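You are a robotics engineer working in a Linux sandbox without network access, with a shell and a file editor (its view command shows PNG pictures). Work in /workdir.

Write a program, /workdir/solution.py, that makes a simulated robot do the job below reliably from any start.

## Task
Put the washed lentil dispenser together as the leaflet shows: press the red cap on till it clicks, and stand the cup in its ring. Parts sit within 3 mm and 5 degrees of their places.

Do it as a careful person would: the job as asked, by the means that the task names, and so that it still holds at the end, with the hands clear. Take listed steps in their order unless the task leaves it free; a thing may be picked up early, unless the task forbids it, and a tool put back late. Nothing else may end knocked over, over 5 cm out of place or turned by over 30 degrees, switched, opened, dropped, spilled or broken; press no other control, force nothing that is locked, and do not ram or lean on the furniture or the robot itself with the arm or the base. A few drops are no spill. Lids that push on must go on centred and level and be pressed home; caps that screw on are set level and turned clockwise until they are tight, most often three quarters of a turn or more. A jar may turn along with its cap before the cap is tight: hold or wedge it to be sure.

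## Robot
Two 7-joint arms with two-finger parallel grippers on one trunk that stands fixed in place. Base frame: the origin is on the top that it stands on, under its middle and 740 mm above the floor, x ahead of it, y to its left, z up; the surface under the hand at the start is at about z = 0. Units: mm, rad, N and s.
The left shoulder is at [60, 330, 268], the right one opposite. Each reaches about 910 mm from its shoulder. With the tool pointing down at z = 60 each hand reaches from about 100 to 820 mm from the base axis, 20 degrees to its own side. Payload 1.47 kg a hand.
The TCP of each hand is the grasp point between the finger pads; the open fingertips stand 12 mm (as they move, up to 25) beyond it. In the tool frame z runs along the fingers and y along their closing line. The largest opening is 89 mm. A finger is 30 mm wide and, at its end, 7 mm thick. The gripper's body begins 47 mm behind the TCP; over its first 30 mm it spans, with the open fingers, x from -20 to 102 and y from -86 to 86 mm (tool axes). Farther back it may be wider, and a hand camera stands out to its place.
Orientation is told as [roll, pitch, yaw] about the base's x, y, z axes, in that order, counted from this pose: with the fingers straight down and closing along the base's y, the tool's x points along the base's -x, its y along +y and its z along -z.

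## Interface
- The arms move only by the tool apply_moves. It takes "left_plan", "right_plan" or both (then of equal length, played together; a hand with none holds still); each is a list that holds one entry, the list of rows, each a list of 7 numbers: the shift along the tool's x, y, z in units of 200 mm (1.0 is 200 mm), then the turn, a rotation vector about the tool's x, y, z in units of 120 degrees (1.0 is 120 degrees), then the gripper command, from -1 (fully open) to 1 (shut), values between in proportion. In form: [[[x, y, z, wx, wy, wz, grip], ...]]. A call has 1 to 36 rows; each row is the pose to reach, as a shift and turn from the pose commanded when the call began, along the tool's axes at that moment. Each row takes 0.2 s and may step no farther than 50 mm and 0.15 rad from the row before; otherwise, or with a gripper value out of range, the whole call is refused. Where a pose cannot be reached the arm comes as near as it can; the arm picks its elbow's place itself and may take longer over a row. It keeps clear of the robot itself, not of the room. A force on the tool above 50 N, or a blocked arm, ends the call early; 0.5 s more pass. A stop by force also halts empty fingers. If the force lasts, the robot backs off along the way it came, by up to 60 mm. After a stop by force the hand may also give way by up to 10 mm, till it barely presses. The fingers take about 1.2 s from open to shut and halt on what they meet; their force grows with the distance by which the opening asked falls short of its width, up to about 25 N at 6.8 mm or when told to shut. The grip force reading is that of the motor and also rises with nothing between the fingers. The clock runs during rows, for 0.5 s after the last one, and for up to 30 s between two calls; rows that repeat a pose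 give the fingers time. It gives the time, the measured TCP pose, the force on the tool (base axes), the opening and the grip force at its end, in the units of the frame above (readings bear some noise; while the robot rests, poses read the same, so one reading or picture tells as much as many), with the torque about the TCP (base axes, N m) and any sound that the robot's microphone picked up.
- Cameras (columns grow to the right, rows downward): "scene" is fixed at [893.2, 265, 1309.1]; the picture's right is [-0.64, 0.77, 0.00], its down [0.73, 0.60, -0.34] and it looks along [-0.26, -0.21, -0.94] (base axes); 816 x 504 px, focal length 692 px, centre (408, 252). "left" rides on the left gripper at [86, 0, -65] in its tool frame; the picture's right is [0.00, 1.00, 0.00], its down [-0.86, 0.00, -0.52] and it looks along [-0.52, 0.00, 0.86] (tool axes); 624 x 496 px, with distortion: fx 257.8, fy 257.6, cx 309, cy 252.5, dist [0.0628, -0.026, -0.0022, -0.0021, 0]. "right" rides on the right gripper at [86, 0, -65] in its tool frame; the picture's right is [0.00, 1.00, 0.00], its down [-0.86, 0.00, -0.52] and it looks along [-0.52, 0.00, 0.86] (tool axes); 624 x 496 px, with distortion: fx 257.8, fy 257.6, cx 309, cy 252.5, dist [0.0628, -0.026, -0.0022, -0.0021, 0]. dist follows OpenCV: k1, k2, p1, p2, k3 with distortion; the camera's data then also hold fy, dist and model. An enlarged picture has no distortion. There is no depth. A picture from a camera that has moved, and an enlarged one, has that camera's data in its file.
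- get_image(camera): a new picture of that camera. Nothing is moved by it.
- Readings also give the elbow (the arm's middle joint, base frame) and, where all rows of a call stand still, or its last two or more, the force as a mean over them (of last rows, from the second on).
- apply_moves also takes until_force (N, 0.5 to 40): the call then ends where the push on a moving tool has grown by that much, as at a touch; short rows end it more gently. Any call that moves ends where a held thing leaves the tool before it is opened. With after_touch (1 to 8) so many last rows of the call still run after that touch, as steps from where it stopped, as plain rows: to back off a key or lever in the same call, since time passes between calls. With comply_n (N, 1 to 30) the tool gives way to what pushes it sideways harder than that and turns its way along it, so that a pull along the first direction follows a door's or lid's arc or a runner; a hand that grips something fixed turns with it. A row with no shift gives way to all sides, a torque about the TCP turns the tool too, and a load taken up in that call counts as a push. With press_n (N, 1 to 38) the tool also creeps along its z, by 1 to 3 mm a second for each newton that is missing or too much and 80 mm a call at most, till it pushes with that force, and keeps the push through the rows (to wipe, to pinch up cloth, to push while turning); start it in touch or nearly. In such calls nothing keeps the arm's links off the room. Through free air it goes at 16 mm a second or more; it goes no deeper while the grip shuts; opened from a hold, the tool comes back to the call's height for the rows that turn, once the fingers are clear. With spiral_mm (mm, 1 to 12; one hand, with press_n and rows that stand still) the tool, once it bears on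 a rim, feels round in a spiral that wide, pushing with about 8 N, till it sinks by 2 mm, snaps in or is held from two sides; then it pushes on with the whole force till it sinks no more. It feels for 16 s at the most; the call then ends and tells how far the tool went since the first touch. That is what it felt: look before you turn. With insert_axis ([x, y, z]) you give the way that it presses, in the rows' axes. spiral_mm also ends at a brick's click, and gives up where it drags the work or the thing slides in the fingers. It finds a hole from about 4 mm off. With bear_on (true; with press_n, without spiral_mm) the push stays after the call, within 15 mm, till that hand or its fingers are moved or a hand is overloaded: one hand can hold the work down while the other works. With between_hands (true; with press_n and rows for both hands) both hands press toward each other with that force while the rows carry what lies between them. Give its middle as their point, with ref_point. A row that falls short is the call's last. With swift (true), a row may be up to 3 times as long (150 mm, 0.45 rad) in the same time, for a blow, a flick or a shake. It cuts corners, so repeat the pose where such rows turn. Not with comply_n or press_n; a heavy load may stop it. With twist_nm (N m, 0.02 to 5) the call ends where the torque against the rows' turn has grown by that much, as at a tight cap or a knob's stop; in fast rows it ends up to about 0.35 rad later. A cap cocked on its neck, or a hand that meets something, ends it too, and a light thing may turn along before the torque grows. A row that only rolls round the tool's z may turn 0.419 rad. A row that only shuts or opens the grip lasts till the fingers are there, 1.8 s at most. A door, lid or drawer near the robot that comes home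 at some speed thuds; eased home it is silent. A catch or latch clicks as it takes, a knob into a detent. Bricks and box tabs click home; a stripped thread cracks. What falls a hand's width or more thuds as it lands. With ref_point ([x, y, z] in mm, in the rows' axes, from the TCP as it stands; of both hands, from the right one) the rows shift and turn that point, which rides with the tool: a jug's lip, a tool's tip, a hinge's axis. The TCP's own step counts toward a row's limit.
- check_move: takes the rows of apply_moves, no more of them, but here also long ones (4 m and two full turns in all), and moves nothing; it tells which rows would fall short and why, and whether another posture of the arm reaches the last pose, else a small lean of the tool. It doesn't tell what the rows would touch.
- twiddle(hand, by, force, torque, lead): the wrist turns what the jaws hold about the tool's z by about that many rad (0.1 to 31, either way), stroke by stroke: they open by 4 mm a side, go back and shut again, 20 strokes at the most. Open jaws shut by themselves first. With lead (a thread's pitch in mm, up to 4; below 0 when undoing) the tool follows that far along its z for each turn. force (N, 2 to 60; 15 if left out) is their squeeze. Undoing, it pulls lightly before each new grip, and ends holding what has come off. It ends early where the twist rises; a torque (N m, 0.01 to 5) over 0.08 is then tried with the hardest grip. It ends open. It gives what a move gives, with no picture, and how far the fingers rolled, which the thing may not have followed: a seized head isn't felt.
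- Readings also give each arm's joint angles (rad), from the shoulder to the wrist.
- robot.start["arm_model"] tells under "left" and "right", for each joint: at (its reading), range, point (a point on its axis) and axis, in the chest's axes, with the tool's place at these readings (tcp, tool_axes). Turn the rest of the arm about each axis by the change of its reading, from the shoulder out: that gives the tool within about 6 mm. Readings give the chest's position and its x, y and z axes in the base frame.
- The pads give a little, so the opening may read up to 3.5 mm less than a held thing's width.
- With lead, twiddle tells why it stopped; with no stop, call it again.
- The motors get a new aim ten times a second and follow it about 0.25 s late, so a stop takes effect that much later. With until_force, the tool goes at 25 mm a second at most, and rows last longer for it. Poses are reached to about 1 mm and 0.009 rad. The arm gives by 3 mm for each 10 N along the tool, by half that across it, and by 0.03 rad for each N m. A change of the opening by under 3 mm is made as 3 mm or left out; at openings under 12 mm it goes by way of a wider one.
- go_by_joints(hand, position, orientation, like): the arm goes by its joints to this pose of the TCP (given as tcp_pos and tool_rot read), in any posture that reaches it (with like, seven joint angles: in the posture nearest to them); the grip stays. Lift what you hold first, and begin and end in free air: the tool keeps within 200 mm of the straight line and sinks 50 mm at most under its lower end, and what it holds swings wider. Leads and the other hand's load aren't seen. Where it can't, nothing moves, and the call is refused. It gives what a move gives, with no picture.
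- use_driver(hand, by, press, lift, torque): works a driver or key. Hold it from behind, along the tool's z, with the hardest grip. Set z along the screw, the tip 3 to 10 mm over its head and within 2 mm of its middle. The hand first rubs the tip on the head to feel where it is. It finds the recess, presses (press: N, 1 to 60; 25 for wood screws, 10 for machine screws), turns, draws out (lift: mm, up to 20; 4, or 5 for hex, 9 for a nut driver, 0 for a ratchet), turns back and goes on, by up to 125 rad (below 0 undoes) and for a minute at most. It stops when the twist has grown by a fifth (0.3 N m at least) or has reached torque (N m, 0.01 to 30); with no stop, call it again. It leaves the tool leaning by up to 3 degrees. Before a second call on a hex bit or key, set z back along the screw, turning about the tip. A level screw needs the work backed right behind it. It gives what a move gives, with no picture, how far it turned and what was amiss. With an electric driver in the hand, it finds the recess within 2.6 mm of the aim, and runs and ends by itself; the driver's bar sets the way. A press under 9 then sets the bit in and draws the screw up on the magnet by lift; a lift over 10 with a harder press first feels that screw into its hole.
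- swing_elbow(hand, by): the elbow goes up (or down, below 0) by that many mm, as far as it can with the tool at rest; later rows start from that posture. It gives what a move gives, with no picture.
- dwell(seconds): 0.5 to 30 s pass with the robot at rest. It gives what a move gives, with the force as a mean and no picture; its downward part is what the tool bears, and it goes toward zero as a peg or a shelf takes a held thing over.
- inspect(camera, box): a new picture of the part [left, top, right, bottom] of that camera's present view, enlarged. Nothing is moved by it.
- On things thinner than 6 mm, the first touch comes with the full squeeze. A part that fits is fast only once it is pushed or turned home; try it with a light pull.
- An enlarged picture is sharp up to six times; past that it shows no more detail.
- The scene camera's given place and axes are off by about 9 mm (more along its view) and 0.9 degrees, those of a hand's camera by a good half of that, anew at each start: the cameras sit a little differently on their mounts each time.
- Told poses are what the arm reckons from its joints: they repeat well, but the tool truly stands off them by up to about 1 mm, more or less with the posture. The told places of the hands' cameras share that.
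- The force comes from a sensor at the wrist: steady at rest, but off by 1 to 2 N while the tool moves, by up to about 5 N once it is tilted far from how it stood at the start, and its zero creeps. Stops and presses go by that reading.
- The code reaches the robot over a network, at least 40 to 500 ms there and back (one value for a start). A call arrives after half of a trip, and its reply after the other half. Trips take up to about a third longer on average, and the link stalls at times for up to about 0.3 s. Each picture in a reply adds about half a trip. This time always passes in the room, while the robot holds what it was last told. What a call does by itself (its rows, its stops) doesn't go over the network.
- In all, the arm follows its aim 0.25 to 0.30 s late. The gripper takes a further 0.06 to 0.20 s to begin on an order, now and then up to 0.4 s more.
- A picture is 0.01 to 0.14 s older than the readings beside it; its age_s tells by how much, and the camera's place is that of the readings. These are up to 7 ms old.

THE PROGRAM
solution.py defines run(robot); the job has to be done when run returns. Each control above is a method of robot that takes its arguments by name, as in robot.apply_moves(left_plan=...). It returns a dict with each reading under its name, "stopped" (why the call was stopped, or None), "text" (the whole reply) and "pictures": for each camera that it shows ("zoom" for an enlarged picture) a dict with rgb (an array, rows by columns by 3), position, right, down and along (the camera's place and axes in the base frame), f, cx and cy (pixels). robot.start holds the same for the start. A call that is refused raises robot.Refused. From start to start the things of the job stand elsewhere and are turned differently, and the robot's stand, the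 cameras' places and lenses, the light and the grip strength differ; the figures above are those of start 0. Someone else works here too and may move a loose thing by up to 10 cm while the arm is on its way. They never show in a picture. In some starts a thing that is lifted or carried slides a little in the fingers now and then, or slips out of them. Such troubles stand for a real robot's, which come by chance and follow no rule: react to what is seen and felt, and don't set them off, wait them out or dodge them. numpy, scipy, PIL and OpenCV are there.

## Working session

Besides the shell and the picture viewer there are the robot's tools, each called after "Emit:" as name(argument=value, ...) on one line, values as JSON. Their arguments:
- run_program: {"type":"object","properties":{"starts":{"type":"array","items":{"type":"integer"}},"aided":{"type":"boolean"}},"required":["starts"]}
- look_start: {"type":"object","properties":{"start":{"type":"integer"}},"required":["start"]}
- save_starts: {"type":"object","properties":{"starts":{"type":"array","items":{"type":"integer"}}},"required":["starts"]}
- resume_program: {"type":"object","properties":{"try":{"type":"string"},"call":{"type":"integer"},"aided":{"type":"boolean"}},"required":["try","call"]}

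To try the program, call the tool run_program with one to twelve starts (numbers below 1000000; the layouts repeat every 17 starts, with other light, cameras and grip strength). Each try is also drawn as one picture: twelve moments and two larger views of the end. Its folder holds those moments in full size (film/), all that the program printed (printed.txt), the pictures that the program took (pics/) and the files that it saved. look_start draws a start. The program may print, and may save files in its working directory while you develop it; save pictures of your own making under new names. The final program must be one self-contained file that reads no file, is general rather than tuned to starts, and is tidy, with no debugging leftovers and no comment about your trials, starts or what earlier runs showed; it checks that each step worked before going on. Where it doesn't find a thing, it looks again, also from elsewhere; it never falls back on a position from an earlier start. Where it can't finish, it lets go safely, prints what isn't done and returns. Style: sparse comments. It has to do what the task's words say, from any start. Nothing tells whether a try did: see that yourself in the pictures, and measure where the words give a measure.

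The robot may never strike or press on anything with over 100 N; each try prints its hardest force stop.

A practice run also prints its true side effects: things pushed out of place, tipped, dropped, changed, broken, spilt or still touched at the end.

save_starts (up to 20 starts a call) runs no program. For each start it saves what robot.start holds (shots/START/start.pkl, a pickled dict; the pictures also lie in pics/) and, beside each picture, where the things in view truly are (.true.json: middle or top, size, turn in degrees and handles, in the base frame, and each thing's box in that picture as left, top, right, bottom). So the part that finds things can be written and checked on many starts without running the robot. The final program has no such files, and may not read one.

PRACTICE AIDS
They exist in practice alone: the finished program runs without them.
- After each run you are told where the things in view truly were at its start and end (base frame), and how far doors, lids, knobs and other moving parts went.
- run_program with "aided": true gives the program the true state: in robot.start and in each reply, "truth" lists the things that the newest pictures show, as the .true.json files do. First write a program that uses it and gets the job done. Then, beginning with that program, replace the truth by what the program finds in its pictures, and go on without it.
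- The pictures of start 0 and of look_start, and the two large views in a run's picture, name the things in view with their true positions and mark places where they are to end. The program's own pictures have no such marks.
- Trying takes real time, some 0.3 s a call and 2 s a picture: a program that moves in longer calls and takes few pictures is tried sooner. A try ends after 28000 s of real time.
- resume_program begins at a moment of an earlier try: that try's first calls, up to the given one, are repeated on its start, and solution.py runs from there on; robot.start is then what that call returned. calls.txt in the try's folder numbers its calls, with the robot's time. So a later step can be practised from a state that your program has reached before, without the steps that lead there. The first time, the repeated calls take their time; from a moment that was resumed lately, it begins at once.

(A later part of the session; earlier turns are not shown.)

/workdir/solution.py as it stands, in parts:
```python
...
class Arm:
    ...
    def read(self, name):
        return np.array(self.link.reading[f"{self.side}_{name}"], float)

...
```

```bash
cd /workdir/dev && ls && wc -l *.py | tail -40 && wc -l ../solution.py && grep -c "def log" ../solution.py
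```

```text
_dev_solution.bak
_e.py
a_geom.py
b_models.py
build.py
c_view.py
c_vision.py
cal.pkl
d_grips.py
d_kin.py
data.py
e_arm.py
ed.py
f_plan.py
fake.py
g_eyes.py
g_job.py
lg
log.txt
matches.pkl
mont.py
old_g_job.txt
sees.pkl
t_along.py
t_b2.py
t_b3.py
t_b4.py
t_bench.py
t_bench2.py
t_bench3.py
t_bench4.py
t_bench5.py
t_bulge.py
t_cal.py
t_cal0.py
t_case.py
t_clear.py
t_clear2.py
t_clear3.py
t_cup.py
t_dims.py
t_end.py
t_find.py
t_fit1.py
t_grid.py
t_grip.py
t_hop.py
t_kin.py
t_kin2.py
t_lat.py
t_leaf.py
t_mem.py
t_par.py
t_plan.py
t_plan2.py
t_plan3.py
t_plan4.py
t_route.py
t_sh.py
t_shape.py
t_spots.py
t_st2.py
t_st3.py
t_stat.py
t_tray.py
t_upset.py
t_v.py
t_vis.py
t_x.py
x_base.py
x_collect.py
x_exp.py
x_log.py
x_probe.py
    24 t_case.py
     8 t_clear.py
    14 t_clear2.py
    21 t_clear3.py
    34 t_cup.py
    19 t_dims.py
    20 t_end.py
    34 t_find.py
    33 t_fit1.py
    19 t_grid.py
    12 t_grip.py
    20 t_hop.py
    28 t_kin.py
    12 t_kin2.py
    13 t_lat.py
    11 t_leaf.py
     7 t_mem.py
    72 t_par.py
    31 t_plan.py
    15 t_plan2.py
    20 t_plan3.py
    20 t_plan4.py
    23 t_route.py
    20 t_sh.py
   152 t_shape.py
    51 t_spots.py
    18 t_st2.py
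    18 t_st3.py
    21 t_stat.py
    11 t_tray.py
    18 t_upset.py
    11 t_v.py
    22 t_vis.py
    16 t_x.py
    37 x_base.py
    32 x_collect.py
    19 x_exp.py
    95 x_log.py
    10 x_probe.py
  3447 total
2184 ../solution.py
1
```

```bash
cd /workdir/dev && python build.py x_log && python -c "import ast;ast.parse(open('/workdir/solution.py').read())" && cat build.py && cat x_log.py
```

```text
import sys,os
D='/workdir/dev/'
mods=['a_geom','b_models','c_view','c_vision','d_kin','d_grips','e_arm','f_plan','g_eyes','g_job']+sys.argv[1:]
open('/workdir/solution.py','w').write(''.join(open(D+m+'.py').read() for m in mods if os.path.exists(D+m+'.py')))


# ======== development logging
import pickle, time, traceback, os, sys
np.set_printoptions(suppress=True,precision=1,linewidth=170)
NAMES={'stand':'dispenser stand','tray':'drip tray','housing':'wheel housing','wheel':'paddle wheel','axle':'knob axle','cap':'axle cap','hopper':'lentil hopper','sieve':'stone sieve','lid':'hopper lid','cup':'portion cup','leaflet':'dispenser leaflet','left board':'wheel board','right board':'hopper board','basket':'clothes basket'}
_L=dict(n=0,pic=0,truth={},clock=0,t0=time.process_time(),job=None)
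_f=open('log.txt','w');_sees=open('sees.pkl','wb');_matches=open('matches.pkl','wb')
def log(*a): _print('%d'%_L['n'],*a,file=_f,flush=True)
_print=print
def say(*a): log('PRINT',*a);_print(_L['n'],len(_L['job'].fitted),*[str(x)[:90] for x in a])
def _v(v): return ','.join('%g'%(round(float(x),1)+0) for x in v)
def _d(A,B):
    d=difference(A,B);return '%s|%s'%(_v(d[:3]),_v(np.degrees(d[3:])))
_call=Link.call
def call(self,control,**k):
    try: r=_call(self,control,**k)
    except Setback as e: log('REFUSED',e);raise
    _L['n']+=1;_L['clock']=r.get('clock',_L['clock'])
    for t in r.get('truth',[]) or []: _L['truth'][t['name']]=t
    if control=='apply_moves':
        o={a:b for a,b in k.items() if 'plan' not in a}
        for s in('left','right'):
            if s+'_plan' in k and (o or r['stopped'] or not np.any(np.abs(np.array(k[s+'_plan'][0])[:,:6])>1e-6)) and len(k)-len(o)==1:
                log('  move',s,len(k[s+'_plan'][0]),o,'->',_v(r[s+'_tcp_pos']),'F',_v(r[s+'_wrist_force']),'gap',r[s+'_finger_gap'],r['stopped'] or '')
    if 'heard' in r['text']: log('  HEARD',r['text'].partition('heard')[2][:60].replace('\n',' '))
    if r['stopped'] and 'as much as was asked' not in r['stopped']: log('  STOP',control,r['stopped'])
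    return r
Link.call=call
_look=Arm.look
def look(self,points):
    v=_look(self,points);v.n=_L['n'];v.pic=self.link.reading['pictures']['zoom'];return v
Arm.look=look
def _truth(n,T):
    t=_L['truth'].get(NAMES[n])
    if not t or T is None: return ''
    return 'err %s y %.1f/%d t %.1f/%d'%(_v(apply(T,SHAPES[n].centre)-t['centre']),heading(T[:3,0]),t['yaw'],angle(T[:3,2],Z),t['tilt'])
def _overlay(v,n,T,tag):
    if not hasattr(v,'im'): v.im=np.ascontiguousarray((v.rgb[...,::-1]*255).astype(np.uint8))
    P,D,ok=SHAPES[n].outline(apply(inv(T),v.eye));P=apply(T,P)
    for u in v.project(P[ok&v.shows(P)]): cv2.circle(v.im,tuple(int(q) for q in u*8),8,(255,0,255) if tag else (0,255,255),-1,cv2.LINE_AA,3)
    cv2.imwrite('o%04d.jpg'%v.n,v.im,[cv2.IMWRITE_JPEG_QUALITY,85])
_fit=fit
def fit(name,guess,views,covers,*a):
    m=_fit(name,guess,views,covers,*a)
    if sys._getframe(1).f_code.co_name=='match' and len(a)>2 and a[0][0]==5: _L['slides']=_L.get('slides',[])+['%.2f'%m.quality]
    elif sys._getframe(1).f_code.co_name=='match':
        j=_L['job'];held=any(x.held==name for x in j.arms)
        log('see',name,'held' if held else '','q %.2f seen %.2f'%(m.quality,m.seen),'v%d'%len(views),'d',_d(guess,m.T),_truth(name,m.T))
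        [_overlay(v,name,m.T,held) for v in views];v=views[-1]
        pickle.dump(dict(n=v.n,name=name,T=m.T,q=m.quality,held=held,covers=covers,told=v.told,cam=v.T,f=v.f,mid=v.middle,hand=v.hand,truth=_L['truth'].get(NAMES[name]),fitted=list(j.fitted)),_sees);_sees.flush()
    return m
_bm=best_match
def best_match(name,spot,views,covers,upset=False):
    m=_bm(name,spot,views,covers,upset)
    pickle.dump(dict(n=[v.n for v in views],name=name,spot=spot,upset=upset,T=m.T,q=m.quality,covers=covers,cams=[(v.T,v.f,v.middle,v.hand) for v in views],truth=_L['truth'].get(NAMES[name])),_matches);_matches.flush()
    log('match',name,spot,'upset' if upset else '',len(views),'q %.2f seen %.2f'%(m.quality,m.seen),_truth(name,m.T));return m
def _wrap(cls,name,show):
    f=getattr(cls,name)
    def g(self,*a,**k):
        try: r=f(self,*a,**k)
        except Setback as e: log(name,'SETBACK',e);raise
        show(self,r,*a);return r
    setattr(cls,name,g)
def _way(w): return w and '%s cost %.1f grip %s z %s lean %.0f'%(w.arm.side,w.cost,w.grip.T[:3,3],w.grip.T[:3,2],angle(w.tools[1][:3,2],-Z))
_wrap(Eyes,'calibrate',lambda s,r,arm:log('calibrated',arm.side,_d(np.eye(4),arm.correction),_truth('stand',s.places['stand'])))
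_wrap(Job,'plan',lambda s,r,name:log('NO PLAN',name) if not r else log('PLAN',name,'%.1f'%r[0],_way(r[1]),'DOWN',r[2] and r[2].part[:3,3]))
def _held(s,r,arm,*a):
    if _L.get('slides'): log('slides',*_L.pop('slides'),'->',_truth(arm.held,arm.T@arm.hold))
_wrap(Eyes,'see_held',_held)
def _save(s,r,*a):
    j=_L['job'];pickle.dump(dict(places=dict(j.places),fitted=list(j.fitted),cor=[x.correction for x in j.arms],open=[x.opening for x in j.arms],held=[(x.held,x.hold,x.held and tuple(x.pinch)) for x in j.arms]),open('state%04d.pkl'%_L['n'],'wb'));log('STATE',j.fitted,a)
_wrap(Eyes,'survey',_save);_wrap(Job,'confirm',lambda s,r,arm,n:_save(s,r,n))
_init=Job.__init__
def init(self,robot):
    if robot.start['clock']>1:
        robot.start['pictures']={s:robot.get_image(camera=s)['pictures'][s] for s in('left','right')}
    _init(self,robot);_L['job']=self
    if os.path.exists('/workdir/dev/resume.pkl') and robot.start['clock']>1:
        d=pickle.load(open('/workdir/dev/resume.pkl','rb'));self.places.update(d['places']);self.fitted+=d['fitted']
        for x,c,o,h in zip(self.arms,d['cor'],d['open'],d['held']): x.correction,x.opening=c,o;x.held,x.hold,x.pinch=h[0],h[1],h[0] and Grip(*h[2])
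        self.eyes.survey=lambda:None
Job.__init__=init
_run=run
def run(robot):
    globals()['print']=say
    try: _run(robot)
    except Exception: log(traceback.format_exc());_print(traceback.format_exc().strip().split('\n')[-1][-200:])
    try:
        tr=_L['truth'];t=tr[NAMES['stand']];P={'stand':pose(t['centre'])@turn(Z,t['yaw'])@pose(-SHAPES['stand'].centre)};out=[]
        for n in SEATS:
            P[n]=P[SEATS[n].mate]@SEATS[n].T;out.append('%s %s'%(n,_v(apply(inv(P[n]),np.array(tr[NAMES[n]]['centre']))-SHAPES[n].centre+(0,0,.7))))
        log('TRUE',*out)
    except Exception: pass
    log('END');_print('calls',_L['n'],'clock',_L['clock'],'cpu %.0f'%(time.process_time()-_L['t0']))
```

Emit:
run_program(starts=[79,96,87,104,80,91,69,71,72], aided=true)

```text
start 79: the program ran to its end; ended at 1142 s after 823 calls; force stops 0; side effects: none; picture: runs/048_start79/film.png
truly, at the start (base frame, mm): dispenser stand middle [461.0, -77.0, 52.0], turned -144.0 degrees; drip tray middle [606.0, -497.0, 20.0], turned 46.0 degrees; wheel housing middle [449.0, 167.0, 49.0], turned -145.0 degrees; paddle wheel middle [459.0, 248.0, 39.0], turned -3.0 degrees; knob axle middle [542.0, 222.0, 28.0], turned 88.0 degrees; lentil hopper middle [367.0, -323.0, 53.0], turned 19.0 degrees; stone sieve middle [651.0, -326.0, 20.0], turned 57.0 degrees; hopper lid middle [661.0, -136.0, 15.0], turned -55.0 degrees; portion cup middle [666.0, 308.0, 36.0], turned -125.0 degrees; axle cap middle [582.0, 134.0, 20.0], turned 178.0 degrees; dispenser leaflet middle [182.0, -42.0, 133.0], turned 84.0 degrees; wheel board middle [527.0, 225.0, 20.0], turned 87.0 degrees; hopper board middle [525.0, -360.0, 5.0], turned 90.0 degrees
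truly, at the end (base frame, mm): dispenser stand middle [461.0, -77.0, 52.0], turned -144.0 degrees; drip tray middle [456.0, -69.0, 25.0], turned -144.0 degrees; wheel housing middle [463.0, -79.0, 129.0], turned -144.0 degrees; paddle wheel middle [463.0, -79.0, 137.0], turned 126.0 degrees; knob axle middle [458.0, -83.0, 136.0], turned 125.0 degrees; lentil hopper middle [463.0, -80.0, 205.0], turned -144.0 degrees; stone sieve middle [463.0, -79.0, 244.0], turned 36.0 degrees; hopper lid middle [463.0, -79.0, 263.0], turned 36.0 degrees; portion cup middle [447.0, -58.0, 43.0], turned -144.0 degrees; axle cap middle [492.0, -58.0, 136.0], turned 126.0 degrees; hopper board middle [525.0, -360.0, 5.0], turned 90.0 degrees; wheel board middle [526.0, 225.0, 20.0], turned 88.0 degrees
175 1 Setback: the left hand fell short: stopped in row 5 (left hand): the held thing left the t
823 9 The dispenser is put together.
calls 823 clock 1142.0 cpu 193

start 96: the program ran to its end; ended at 1070 s after 760 calls; force stops 0; side effects: none; picture: runs/048_start96/film.png
truly, at the start (base frame, mm): dispenser stand middle [461.0, -77.0, 52.0], turned -144.0 degrees; drip tray middle [606.0, -497.0, 20.0], turned 46.0 degrees; wheel housing middle [449.0, 167.0, 49.0], turned -145.0 degrees; paddle wheel middle [459.0, 248.0, 39.0], turned -3.0 degrees; knob axle middle [542.0, 222.0, 28.0], turned 88.0 degrees; lentil hopper middle [367.0, -323.0, 53.0], turned 19.0 degrees; stone sieve middle [651.0, -326.0, 20.0], turned 57.0 degrees; hopper lid middle [661.0, -136.0, 15.0], turned -55.0 degrees; portion cup middle [666.0, 308.0, 36.0], turned -125.0 degrees; axle cap middle [582.0, 134.0, 20.0], turned 178.0 degrees; dispenser leaflet middle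 [182.0, -42.0, 133.0], turned 84.0 degrees; wheel board middle [527.0, 225.0, 20.0], turned 87.0 degrees; hopper board middle [525.0, -360.0, 5.0], turned 90.0 degrees
truly, at the end (base frame, mm): dispenser stand middle [461.0, -77.0, 52.0], turned -144.0 degrees; drip tray middle [456.0, -69.0, 25.0], turned -144.0 degrees; wheel housing middle [462.0, -78.0, 129.0], turned -144.0 degrees; paddle wheel middle [462.0, -78.0, 137.0], turned 126.0 degrees; knob axle middle [457.0, -82.0, 136.0], turned 126.0 degrees; lentil hopper middle [463.0, -78.0, 205.0], turned 36.0 degrees; stone sieve middle [463.0, -78.0, 244.0], turned 36.0 degrees; hopper lid middle [463.0, -78.0, 263.0], turned 36.0 degrees; portion cup middle [447.0, -58.0, 43.0], turned -144.0 degrees; axle cap middle [492.0, -57.0, 136.0], turned -52.0 degrees; hopper board middle [525.0, -360.0, 5.0], turned 90.0 degrees; wheel board middle [524.0, 225.0, 20.0], turned 87.0 degrees
760 9 The dispenser is put together.
calls 760 clock 1070.1 cpu 183

start 87: the program ran to its end; ended at 1463 s after 900 calls; force stops 0; side effects: none; picture: runs/048_start87/film.png
truly, at the start (base frame, mm): dispenser stand middle [451.0, -66.0, 52.0], turned 48.0 degrees; drip tray middle [657.0, -510.0, 19.0], turned 161.0 degrees; wheel housing middle [448.0, 142.0, 49.0], turned 90.0 degrees; paddle wheel middle [449.0, 242.0, 39.0], turned 0.0 degrees; knob axle middle [533.0, 219.0, 28.0], turned 92.0 degrees; lentil hopper middle [353.0, -447.0, 53.0], turned -134.0 degrees; stone sieve middle [385.0, -313.0, 20.0], turned 101.0 degrees; hopper lid middle [642.0, -28.0, 15.0], turned 96.0 degrees; portion cup middle [651.0, 209.0, 34.0], turned 133.0 degrees; axle cap middle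 [577.0, 133.0, 20.0], turned -179.0 degrees; dispenser leaflet middle [165.0, -40.0, 133.0], turned 92.0 degrees; wheel board middle [518.0, 222.0, 20.0], turned 90.0 degrees; hopper board middle [513.0, -378.0, 5.0], turned 90.0 degrees
truly, at the end (base frame, mm): dispenser stand middle [451.0, -66.0, 52.0], turned 48.0 degrees; drip tray middle [458.0, -72.0, 25.0], turned 48.0 degrees; wheel housing middle [449.0, -63.0, 129.0], turned -133.0 degrees; paddle wheel middle [449.0, -64.0, 137.0], turned -43.0 degrees; knob axle middle [453.0, -60.0, 136.0], turned -44.0 degrees; lentil hopper middle [449.0, -63.0, 205.0], turned -133.0 degrees; stone sieve middle [449.0, -62.0, 244.0], turned 47.0 degrees; hopper lid middle [449.0, -62.0, 263.0], turned 47.0 degrees; portion cup middle [467.0, -80.0, 43.0], turned 48.0 degrees; axle cap middle [424.0, -91.0, 136.0], turned -43.0 degrees; hopper board middle [513.0, -378.0, 5.0], turned 90.0 degrees; wheel board middle [518.0, 222.0, 20.0], turned 90.0 degrees
108 0 Setback: the tray is not where it should be.
224 1 Setback: the right arm was stopped: stopped (right hand): the held thing left the tool; th
610 6 Setback: the sieve has slid in the fingers.
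900 9 The dispenser is put together.
calls 900 clock 1462.5 cpu 194

start 104: the program ran to its end; ended at 1281 s after 952 calls; force stops 0; side effects: none; picture: runs/048_start104/film.png
truly, at the start (base frame, mm): dispenser stand middle [451.0, -66.0, 52.0], turned 48.0 degrees; drip tray middle [657.0, -510.0, 19.0], turned 161.0 degrees; wheel housing middle [448.0, 142.0, 49.0], turned 90.0 degrees; paddle wheel middle [449.0, 242.0, 39.0], turned 0.0 degrees; knob axle middle [533.0, 219.0, 28.0], turned 92.0 degrees; lentil hopper middle [353.0, -447.0, 53.0], turned -134.0 degrees; stone sieve middle [385.0, -313.0, 20.0], turned 101.0 degrees; hopper lid middle [642.0, -28.0, 15.0], turned 96.0 degrees; portion cup middle [651.0, 208.0, 34.0], turned 133.0 degrees; axle cap middle [577.0, 132.0, 20.0], turned -179.0 degrees; wheel board middle [518.0, 221.0, 20.0], turned 90.0 degrees; dispenser leaflet middle [165.0, -40.0, 133.0], turned 92.0 degrees; hopper board middle [513.0, -378.0, 5.0], turned 90.0 degrees
truly, at the end (base frame, mm): dispenser stand middle [451.0, -66.0, 52.0], turned 48.0 degrees; drip tray middle [457.0, -72.0, 25.0], turned 48.0 degrees; wheel housing middle [449.0, -65.0, 129.0], turned 48.0 degrees; paddle wheel middle [449.0, -65.0, 137.0], turned -42.0 degrees; knob axle middle [452.0, -61.0, 136.0], turned -42.0 degrees; lentil hopper middle [449.0, -64.0, 205.0], turned -131.0 degrees; stone sieve middle [449.0, -65.0, 244.0], turned 49.0 degrees; hopper lid middle [448.0, -65.0, 263.0], turned -41.0 degrees; portion cup middle [468.0, -81.0, 43.0], turned 48.0 degrees; axle cap middle [424.0, -93.0, 136.0], turned 139.0 degrees; hopper board middle [513.0, -378.0, 5.0], turned 90.0 degrees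; wheel board middle [516.0, 221.0, 20.0], turned 90.0 degrees
389 4 Setback: the cap has slid in the fingers.
718 7 Setback: the lid is not home.
783 8 Setback: the left hand fell short: stopped in row 2 (left hand): the held thing left the t
853 8 Setback: the right hand fell short: None.
952 9 The dispenser is put together.
calls 952 clock 1281.2 cpu 308

start 80: the program ran to its end; ended at 1067 s after 796 calls; force stops 0; side effects: none; picture: runs/048_start80/film.png
truly, at the start (base frame, mm): dispenser stand middle [529.0, -8.0, 52.0], turned 57.0 degrees; drip tray middle [637.0, -395.0, 20.0], turned -58.0 degrees; wheel housing middle [450.0, 189.0, 49.0], turned 90.0 degrees; paddle wheel middle [451.0, 289.0, 39.0], turned 0.0 degrees; knob axle middle [535.0, 266.0, 28.0], turned 93.0 degrees; lentil hopper middle [452.0, -410.0, 55.0], turned -19.0 degrees; stone sieve middle [395.0, -239.0, 20.0], turned -138.0 degrees; hopper lid middle [566.0, -204.0, 24.0], turned -50.0 degrees; portion cup middle [544.0, 463.0, 25.0], turned 83.0 degrees; axle cap middle [579.0, 179.0, 20.0], turned -180.0 degrees; wheel board middle [520.0, 268.0, 20.0], turned 90.0 degrees; hopper board middle [508.0, -308.0, 5.0], turned 86.0 degrees; dispenser leaflet middle [185.0, -50.0, 133.0], turned 95.0 degrees
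truly, at the end (base frame, mm): dispenser stand middle [529.0, -8.0, 52.0], turned 57.0 degrees; drip tray middle [538.0, -13.0, 25.0], turned 57.0 degrees; wheel housing middle [527.0, -7.0, 129.0], turned 58.0 degrees; paddle wheel middle [527.0, -7.0, 137.0], turned -32.0 degrees; knob axle middle [530.0, -3.0, 136.0], turned -34.0 degrees; lentil hopper middle [527.0, -7.0, 205.0], turned -123.0 degrees; stone sieve middle [527.0, -6.0, 244.0], turned -123.0 degrees; hopper lid middle [527.0, -5.0, 263.0], turned -123.0 degrees; portion cup middle [548.0, -20.0, 43.0], turned 57.0 degrees; axle cap middle [507.0, -39.0, 136.0], turned -36.0 degrees; hopper board middle [508.0, -308.0, 5.0], turned 86.0 degrees; wheel board middle [518.0, 268.0, 20.0], turned 90.0 degrees; teal t-shirt middle [287.0, -604.0, 40.0], its own corners (two of the hem, then the upper outer ends) [[226.0, -630.0, 5.0], [277.0, -583.0, 5.0], [394.0, -616.0, 5.0], [311.0, -644.0, 5.0]], the middle of its top edge [303.0, -623.0, 83.0], 17% lying open
796 9 The dispenser is put together.
calls 796 clock 1066.6 cpu 228

start 91: the program ran to its end; ended at 1561 s after 956 calls; force stops 0; side effects: none; picture: runs/048_start91/film.png
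truly, at the start (base frame, mm): dispenser stand middle [392.0, -36.0, 52.0], turned -138.0 degrees; drip tray middle [596.0, -463.0, 19.0], turned 3.0 degrees; wheel housing middle [409.0, 183.0, 49.0], turned 88.0 degrees; paddle wheel middle [413.0, 283.0, 39.0], turned -2.0 degrees; knob axle middle [497.0, 258.0, 28.0], turned 90.0 degrees; lentil hopper middle [414.0, -398.0, 55.0], turned 91.0 degrees; stone sieve middle [389.0, -285.0, 20.0], turned -3.0 degrees; hopper lid middle [631.0, -258.0, 24.0], turned 83.0 degrees; portion cup middle [585.0, 312.0, 34.0], turned 83.0 degrees; axle cap middle [538.0, 169.0, 20.0], turned 179.0 degrees; dispenser leaflet middle [162.0, -26.0, 133.0], turned 91.0 degrees; wheel board middle [482.0, 260.0, 20.0], turned 88.0 degrees; hopper board middle [488.0, -322.0, 5.0], turned 91.0 degrees
truly, at the end (base frame, mm): dispenser stand middle [392.0, -36.0, 52.0], turned -138.0 degrees; drip tray middle [387.0, -29.0, 25.0], turned -138.0 degrees; wheel housing middle [394.0, -38.0, 129.0], turned 42.0 degrees; paddle wheel middle [395.0, -37.0, 137.0], turned 132.0 degrees; knob axle middle [391.0, -41.0, 136.0], turned 131.0 degrees; lentil hopper middle [394.0, -37.0, 205.0], turned 42.0 degrees; stone sieve middle [394.0, -38.0, 244.0], turned 42.0 degrees; hopper lid middle [394.0, -39.0, 263.0], turned -48.0 degrees; portion cup middle [377.0, -18.0, 43.0], turned -138.0 degrees; axle cap middle [422.0, -12.0, 136.0], turned 131.0 degrees; hopper board middle [488.0, -322.0, 5.0], turned 91.0 degrees; wheel board middle [482.0, 260.0, 20.0], turned 88.0 degrees
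317 2 Setback: the wheel does not go in.
668 5 Setback: the hopper is not where it should be.
956 9 The dispenser is put together.
calls 956 clock 1560.3 cpu 222

start 69: the program ran to its end; ended at 999 s after 749 calls; force stops 0; side effects: none; picture: runs/048_start69/film.png
truly, at the start (base frame, mm): dispenser stand middle [453.0, 51.0, 52.0], turned -31.0 degrees; drip tray middle [607.0, -340.0, 20.0], turned 40.0 degrees; wheel housing middle [455.0, 240.0, 49.0], turned 90.0 degrees; paddle wheel middle [456.0, 340.0, 39.0], turned 0.0 degrees; knob axle middle [540.0, 318.0, 28.0], turned 93.0 degrees; lentil hopper middle [388.0, -339.0, 55.0], turned 18.0 degrees; stone sieve middle [631.0, -114.0, 20.0], turned 101.0 degrees; hopper lid middle [647.0, 83.0, 15.0], turned -140.0 degrees; portion cup middle [491.0, 500.0, 25.0], turned -15.0 degrees; axle cap middle [584.0, 231.0, 20.0], turned -179.0 degrees; hopper board middle [504.0, -231.0, 5.0], turned 96.0 degrees; wheel board middle [525.0, 320.0, 20.0], turned 90.0 degrees; dispenser leaflet middle [209.0, 18.0, 133.0], turned 85.0 degrees
truly, at the end (base frame, mm): dispenser stand middle [453.0, 51.0, 52.0], turned -31.0 degrees; drip tray middle [448.0, 43.0, 25.0], turned -31.0 degrees; wheel housing middle [454.0, 53.0, 129.0], turned -31.0 degrees; paddle wheel middle [454.0, 53.0, 137.0], turned 59.0 degrees; knob axle middle [458.0, 51.0, 136.0], turned 61.0 degrees; lentil hopper middle [454.0, 53.0, 205.0], turned 148.0 degrees; stone sieve middle [454.0, 54.0, 244.0], turned 148.0 degrees; hopper lid middle [453.0, 54.0, 263.0], turned -32.0 degrees; portion cup middle [441.0, 32.0, 43.0], turned -31.0 degrees; axle cap middle [422.0, 73.0, 136.0],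 turned -122.0 degrees; teal t-shirt middle [287.0, -554.0, 40.0], its own corners (two of the hem, then the upper outer ends) [[226.0, -580.0, 5.0], [277.0, -533.0, 5.0], [393.0, -566.0, 5.0], [311.0, -594.0, 5.0]], the middle of its top edge [302.0, -573.0, 83.0], 17% lying open; clothes basket middle [305.0, -542.0, 45.0], turned 90.0 degrees; wheel board middle [525.0, 320.0, 20.0], turned 90.0 degrees; hopper board middle [504.0, -231.0, 5.0], turned 96.0 degrees
507 7 Setback: the lid is not where it should be.
749 9 The dispenser is put together.
calls 749 clock 998.7 cpu 181

start 71: the program ran to its end; ended at 1316 s after 823 calls; force stops 0; side effects: none; picture: runs/048_start71/film.png
truly, at the start (base frame, mm): dispenser stand middle [515.0, -96.0, 52.0], turned -180.0 degrees; drip tray middle [607.0, -402.0, 20.0], turned -43.0 degrees; wheel housing middle [456.0, 132.0, 49.0], turned 88.0 degrees; paddle wheel middle [460.0, 231.0, 39.0], turned -2.0 degrees; knob axle middle [544.0, 206.0, 28.0], turned 90.0 degrees; lentil hopper middle [421.0, -444.0, 55.0], turned 167.0 degrees; stone sieve middle [402.0, -280.0, 20.0], turned -157.0 degrees; hopper lid middle [673.0, -218.0, 24.0], turned -102.0 degrees; portion cup middle [479.0, 386.0, 17.0], turned -167.0 degrees; axle cap middle [585.0, 118.0, 20.0], turned 178.0 degrees; wheel board middle [529.0, 209.0, 20.0], turned 88.0 degrees; dispenser leaflet middle [195.0, -35.0, 133.0], turned 87.0 degrees; hopper board middle [539.0, -356.0, 5.0], turned 92.0 degrees
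truly, at the end (base frame, mm): dispenser stand middle [515.0, -96.0, 52.0], turned -180.0 degrees; drip tray middle [515.0, -87.0, 25.0], turned 180.0 degrees; wheel housing middle [515.0, -99.0, 129.0], turned 1.0 degrees; paddle wheel middle [515.0, -99.0, 137.0], turned -89.0 degrees; knob axle middle [509.0, -100.0, 136.0], turned -88.0 degrees; lentil hopper middle [514.0, -100.0, 205.0], turned -179.0 degrees; stone sieve middle [514.0, -99.0, 244.0], turned -179.0 degrees; hopper lid middle [514.0, -99.0, 263.0], turned 1.0 degrees; portion cup middle [515.0, -74.0, 43.0], turned -179.0 degrees; axle cap middle [552.0, -99.0, 136.0], turned 88.0 degrees; hopper board middle [539.0, -356.0, 5.0], turned 92.0 degrees
617 8 Setback: the cup is not where it should be.
698 8 Setback: the cup has slid in the fingers.
705 8 Setback: the left arm was stopped: stopped (left hand): the held thing left the tool; the 
823 9 The dispenser is put together.
calls 823 clock 1316.3 cpu 202

start 72: the program ran to its end; ended at 1254 s after 866 calls; force stops 0; side effects: none; picture: runs/048_start72/film.png
truly, at the start (base frame, mm): dispenser stand middle [548.0, -44.0, 52.0], turned 66.0 degrees; drip tray middle [555.0, -513.0, 19.0], turned -46.0 degrees; wheel housing middle [463.0, 149.0, 49.0], turned 89.0 degrees; paddle wheel middle [465.0, 249.0, 39.0], turned -1.0 degrees; knob axle middle [549.0, 225.0, 28.0], turned 92.0 degrees; lentil hopper middle [392.0, -452.0, 53.0], turned -76.0 degrees; stone sieve middle [428.0, -299.0, 20.0], turned -144.0 degrees; hopper lid middle [663.0, -252.0, 24.0], turned -87.0 degrees; portion cup middle [522.0, 352.0, 34.0], turned -109.0 degrees; axle cap middle [592.0, 138.0, 20.0], turned 180.0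 degrees; dispenser leaflet middle [208.0, -33.0, 133.0], turned 93.0 degrees; wheel board middle [534.0, 228.0, 20.0], turned 89.0 degrees; hopper board middle [549.0, -373.0, 5.0], turned 90.0 degrees
truly, at the end (base frame, mm): dispenser stand middle [548.0, -44.0, 52.0], turned 66.0 degrees; drip tray middle [556.0, -48.0, 25.0], turned 66.0 degrees; wheel housing middle [546.0, -44.0, 129.0], turned 66.0 degrees; paddle wheel middle [546.0, -44.0, 137.0], turned -24.0 degrees; knob axle middle [548.0, -40.0, 136.0], turned -25.0 degrees; lentil hopper middle [545.0, -43.0, 205.0], turned -114.0 degrees; stone sieve middle [545.0, -43.0, 244.0], turned -114.0 degrees; hopper lid middle [545.0, -42.0, 263.0], turned 66.0 degrees; portion cup middle [568.0, -54.0, 43.0], turned 66.0 degrees; axle cap middle [531.0, -79.0, 136.0], turned 161.0 degrees; hopper board middle [549.0, -373.0, 5.0], turned 90.0 degrees; wheel board middle [531.0, 228.0, 20.0], turned 90.0 degrees
119 0 Setback: the right hand fell short: stopped in row 5 (right hand): the held thing left the
161 0 Setback: the tray has slid in the fingers.
714 8 Setback: the left arm was stopped: stopped (left hand): the held thing left the tool; the 
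866 9 The dispenser is put together.
calls 866 clock 1254.2 cpu 235
```

```bash
cd /workdir; grep TRUE runs/048_*/log.txt | cut -c6-; grep -c "Traceback" runs/048_*/log.txt; grep -h "STOP" runs/048_*/log.txt | cut -c1-160
```

```text
048_start104/log.txt:952 TRUE tray -0.4,0.1,0.3 housing -0.6,-0.5,0 wheel -0.6,-0.5,0 axle -0.7,-0.1,-1 cap -1.1,-0.7,-1 hopper 0.1,0.1,0 sieve -0.6,-0.5,0.5 lid -1.3,0.2,0 cup 0.2,-0.6,0
048_start69/log.txt:749 TRUE tray -0.2,-0.8,0.3 housing -0.2,-0.5,0 wheel -0.2,-0.5,0 axle -0.8,-0.1,-1 cap -0.9,0.2,-1 hopper -0.2,-0.5,0 sieve -0.7,0.4,0.5 lid -1.5,-0.1,0 cup -0.5,-0.4,0
048_start71/log.txt:823 TRUE tray 0,-0.4,0.3 housing 0,0.3,0 wheel 0,0.3,0 axle 0.9,1.3,-1 cap 0,0.3,-1 hopper 1,1.3,0 sieve 1,0.3,0.5 lid 1,0.3,0 cup 0,0.1,0
048_start72/log.txt:866 TRUE tray -0.4,-0.3,0.3 housing -0.8,-0.9,0 wheel -0.8,-0.9,0 axle -1.4,-1.1,-1 cap -1.9,-1.4,-1 hopper -0.3,0.4,0 sieve -0.3,0.4,0.5 lid 0.6,0.9,0 cup -1,-0.2,0
048_start79/log.txt:823 TRUE tray -0.7,-0.8,0.3 housing -0.4,0.1,0 wheel -0.4,0.1,0 axle 0.9,0.4,-1 cap 0.8,0.2,-1 hopper 0.1,0.9,0 sieve -0.4,0.1,0.5 lid -0.4,0.1,0 cup 0.2,-1.5,0
048_start80/log.txt:796 TRUE tray 0.7,-1.7,0.3 housing -0.3,-0.5,0 wheel -0.3,-0.5,0 axle -0.4,-0.8,-1 cap -1,-1.1,-1 hopper -0.3,-0.5,0 sieve 0.6,0.1,0.5 lid 1.4,0.6,0 cup 0.3,-0.4,0
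048_start87/log.txt:900 TRUE tray 0.2,-0.6,0.3 housing 0.9,0.8,0 wheel 0.1,0.1,0 axle 0.7,-0.2,-1 cap 0.4,0.6,-1 hopper 0.9,0.8,0 sieve 1.6,1.5,0.5 lid 1.6,1.5,0 cup 0.3,0.9,0
048_start91/log.txt:956 TRUE tray -1,0.1,0.3 housing -0.1,0.1,0 wheel -1.6,0.1,0 axle -1,0.3,-1 cap -1.4,-0.5,-1 hopper -0.8,-0.6,0 sieve -0.1,0.1,0.5 lid 0.5,0.9,0 cup -0.9,-1.3,0
048_start96/log.txt:760 TRUE tray -0.7,-0.8,0.3 housing -0.2,-1.3,0 wheel -0.2,-1.3,0 axle 1.1,-1,-1 cap 0.2,-0.7,-1 hopper -1,-0.7,0 sieve -1,-0.7,0.5 lid -1,-0.7,0 cup 0.2,-1.5,0
runs/048_start104/log.txt:0
runs/048_start69/log.txt:0
runs/048_start71/log.txt:0
runs/048_start72/log.txt:0
runs/048_start79/log.txt:0
runs/048_start80/log.txt:0
runs/048_start87/log.txt:0
runs/048_start91/log.txt:0
runs/048_start96/log.txt:0
783   STOP apply_moves stopped in row 2 (left hand): the held thing left the tool; the commanded pose is now the measured one
705   STOP go_by_joints stopped (left hand): the held thing left the tool; the commanded pose is now the measured one
119   STOP apply_moves stopped in row 5 (right hand): the held thing left the tool; the commanded pose is now the measured one
714   STOP go_by_joints stopped (left hand): the held thing left the tool; the commanded pose is now the measured one
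175   STOP apply_moves stopped in row 5 (left hand): the held thing left the tool; the commanded pose is now the measured one
224   STOP go_by_joints stopped (right hand): the held thing left the tool; the commanded pose is now the measured one
```

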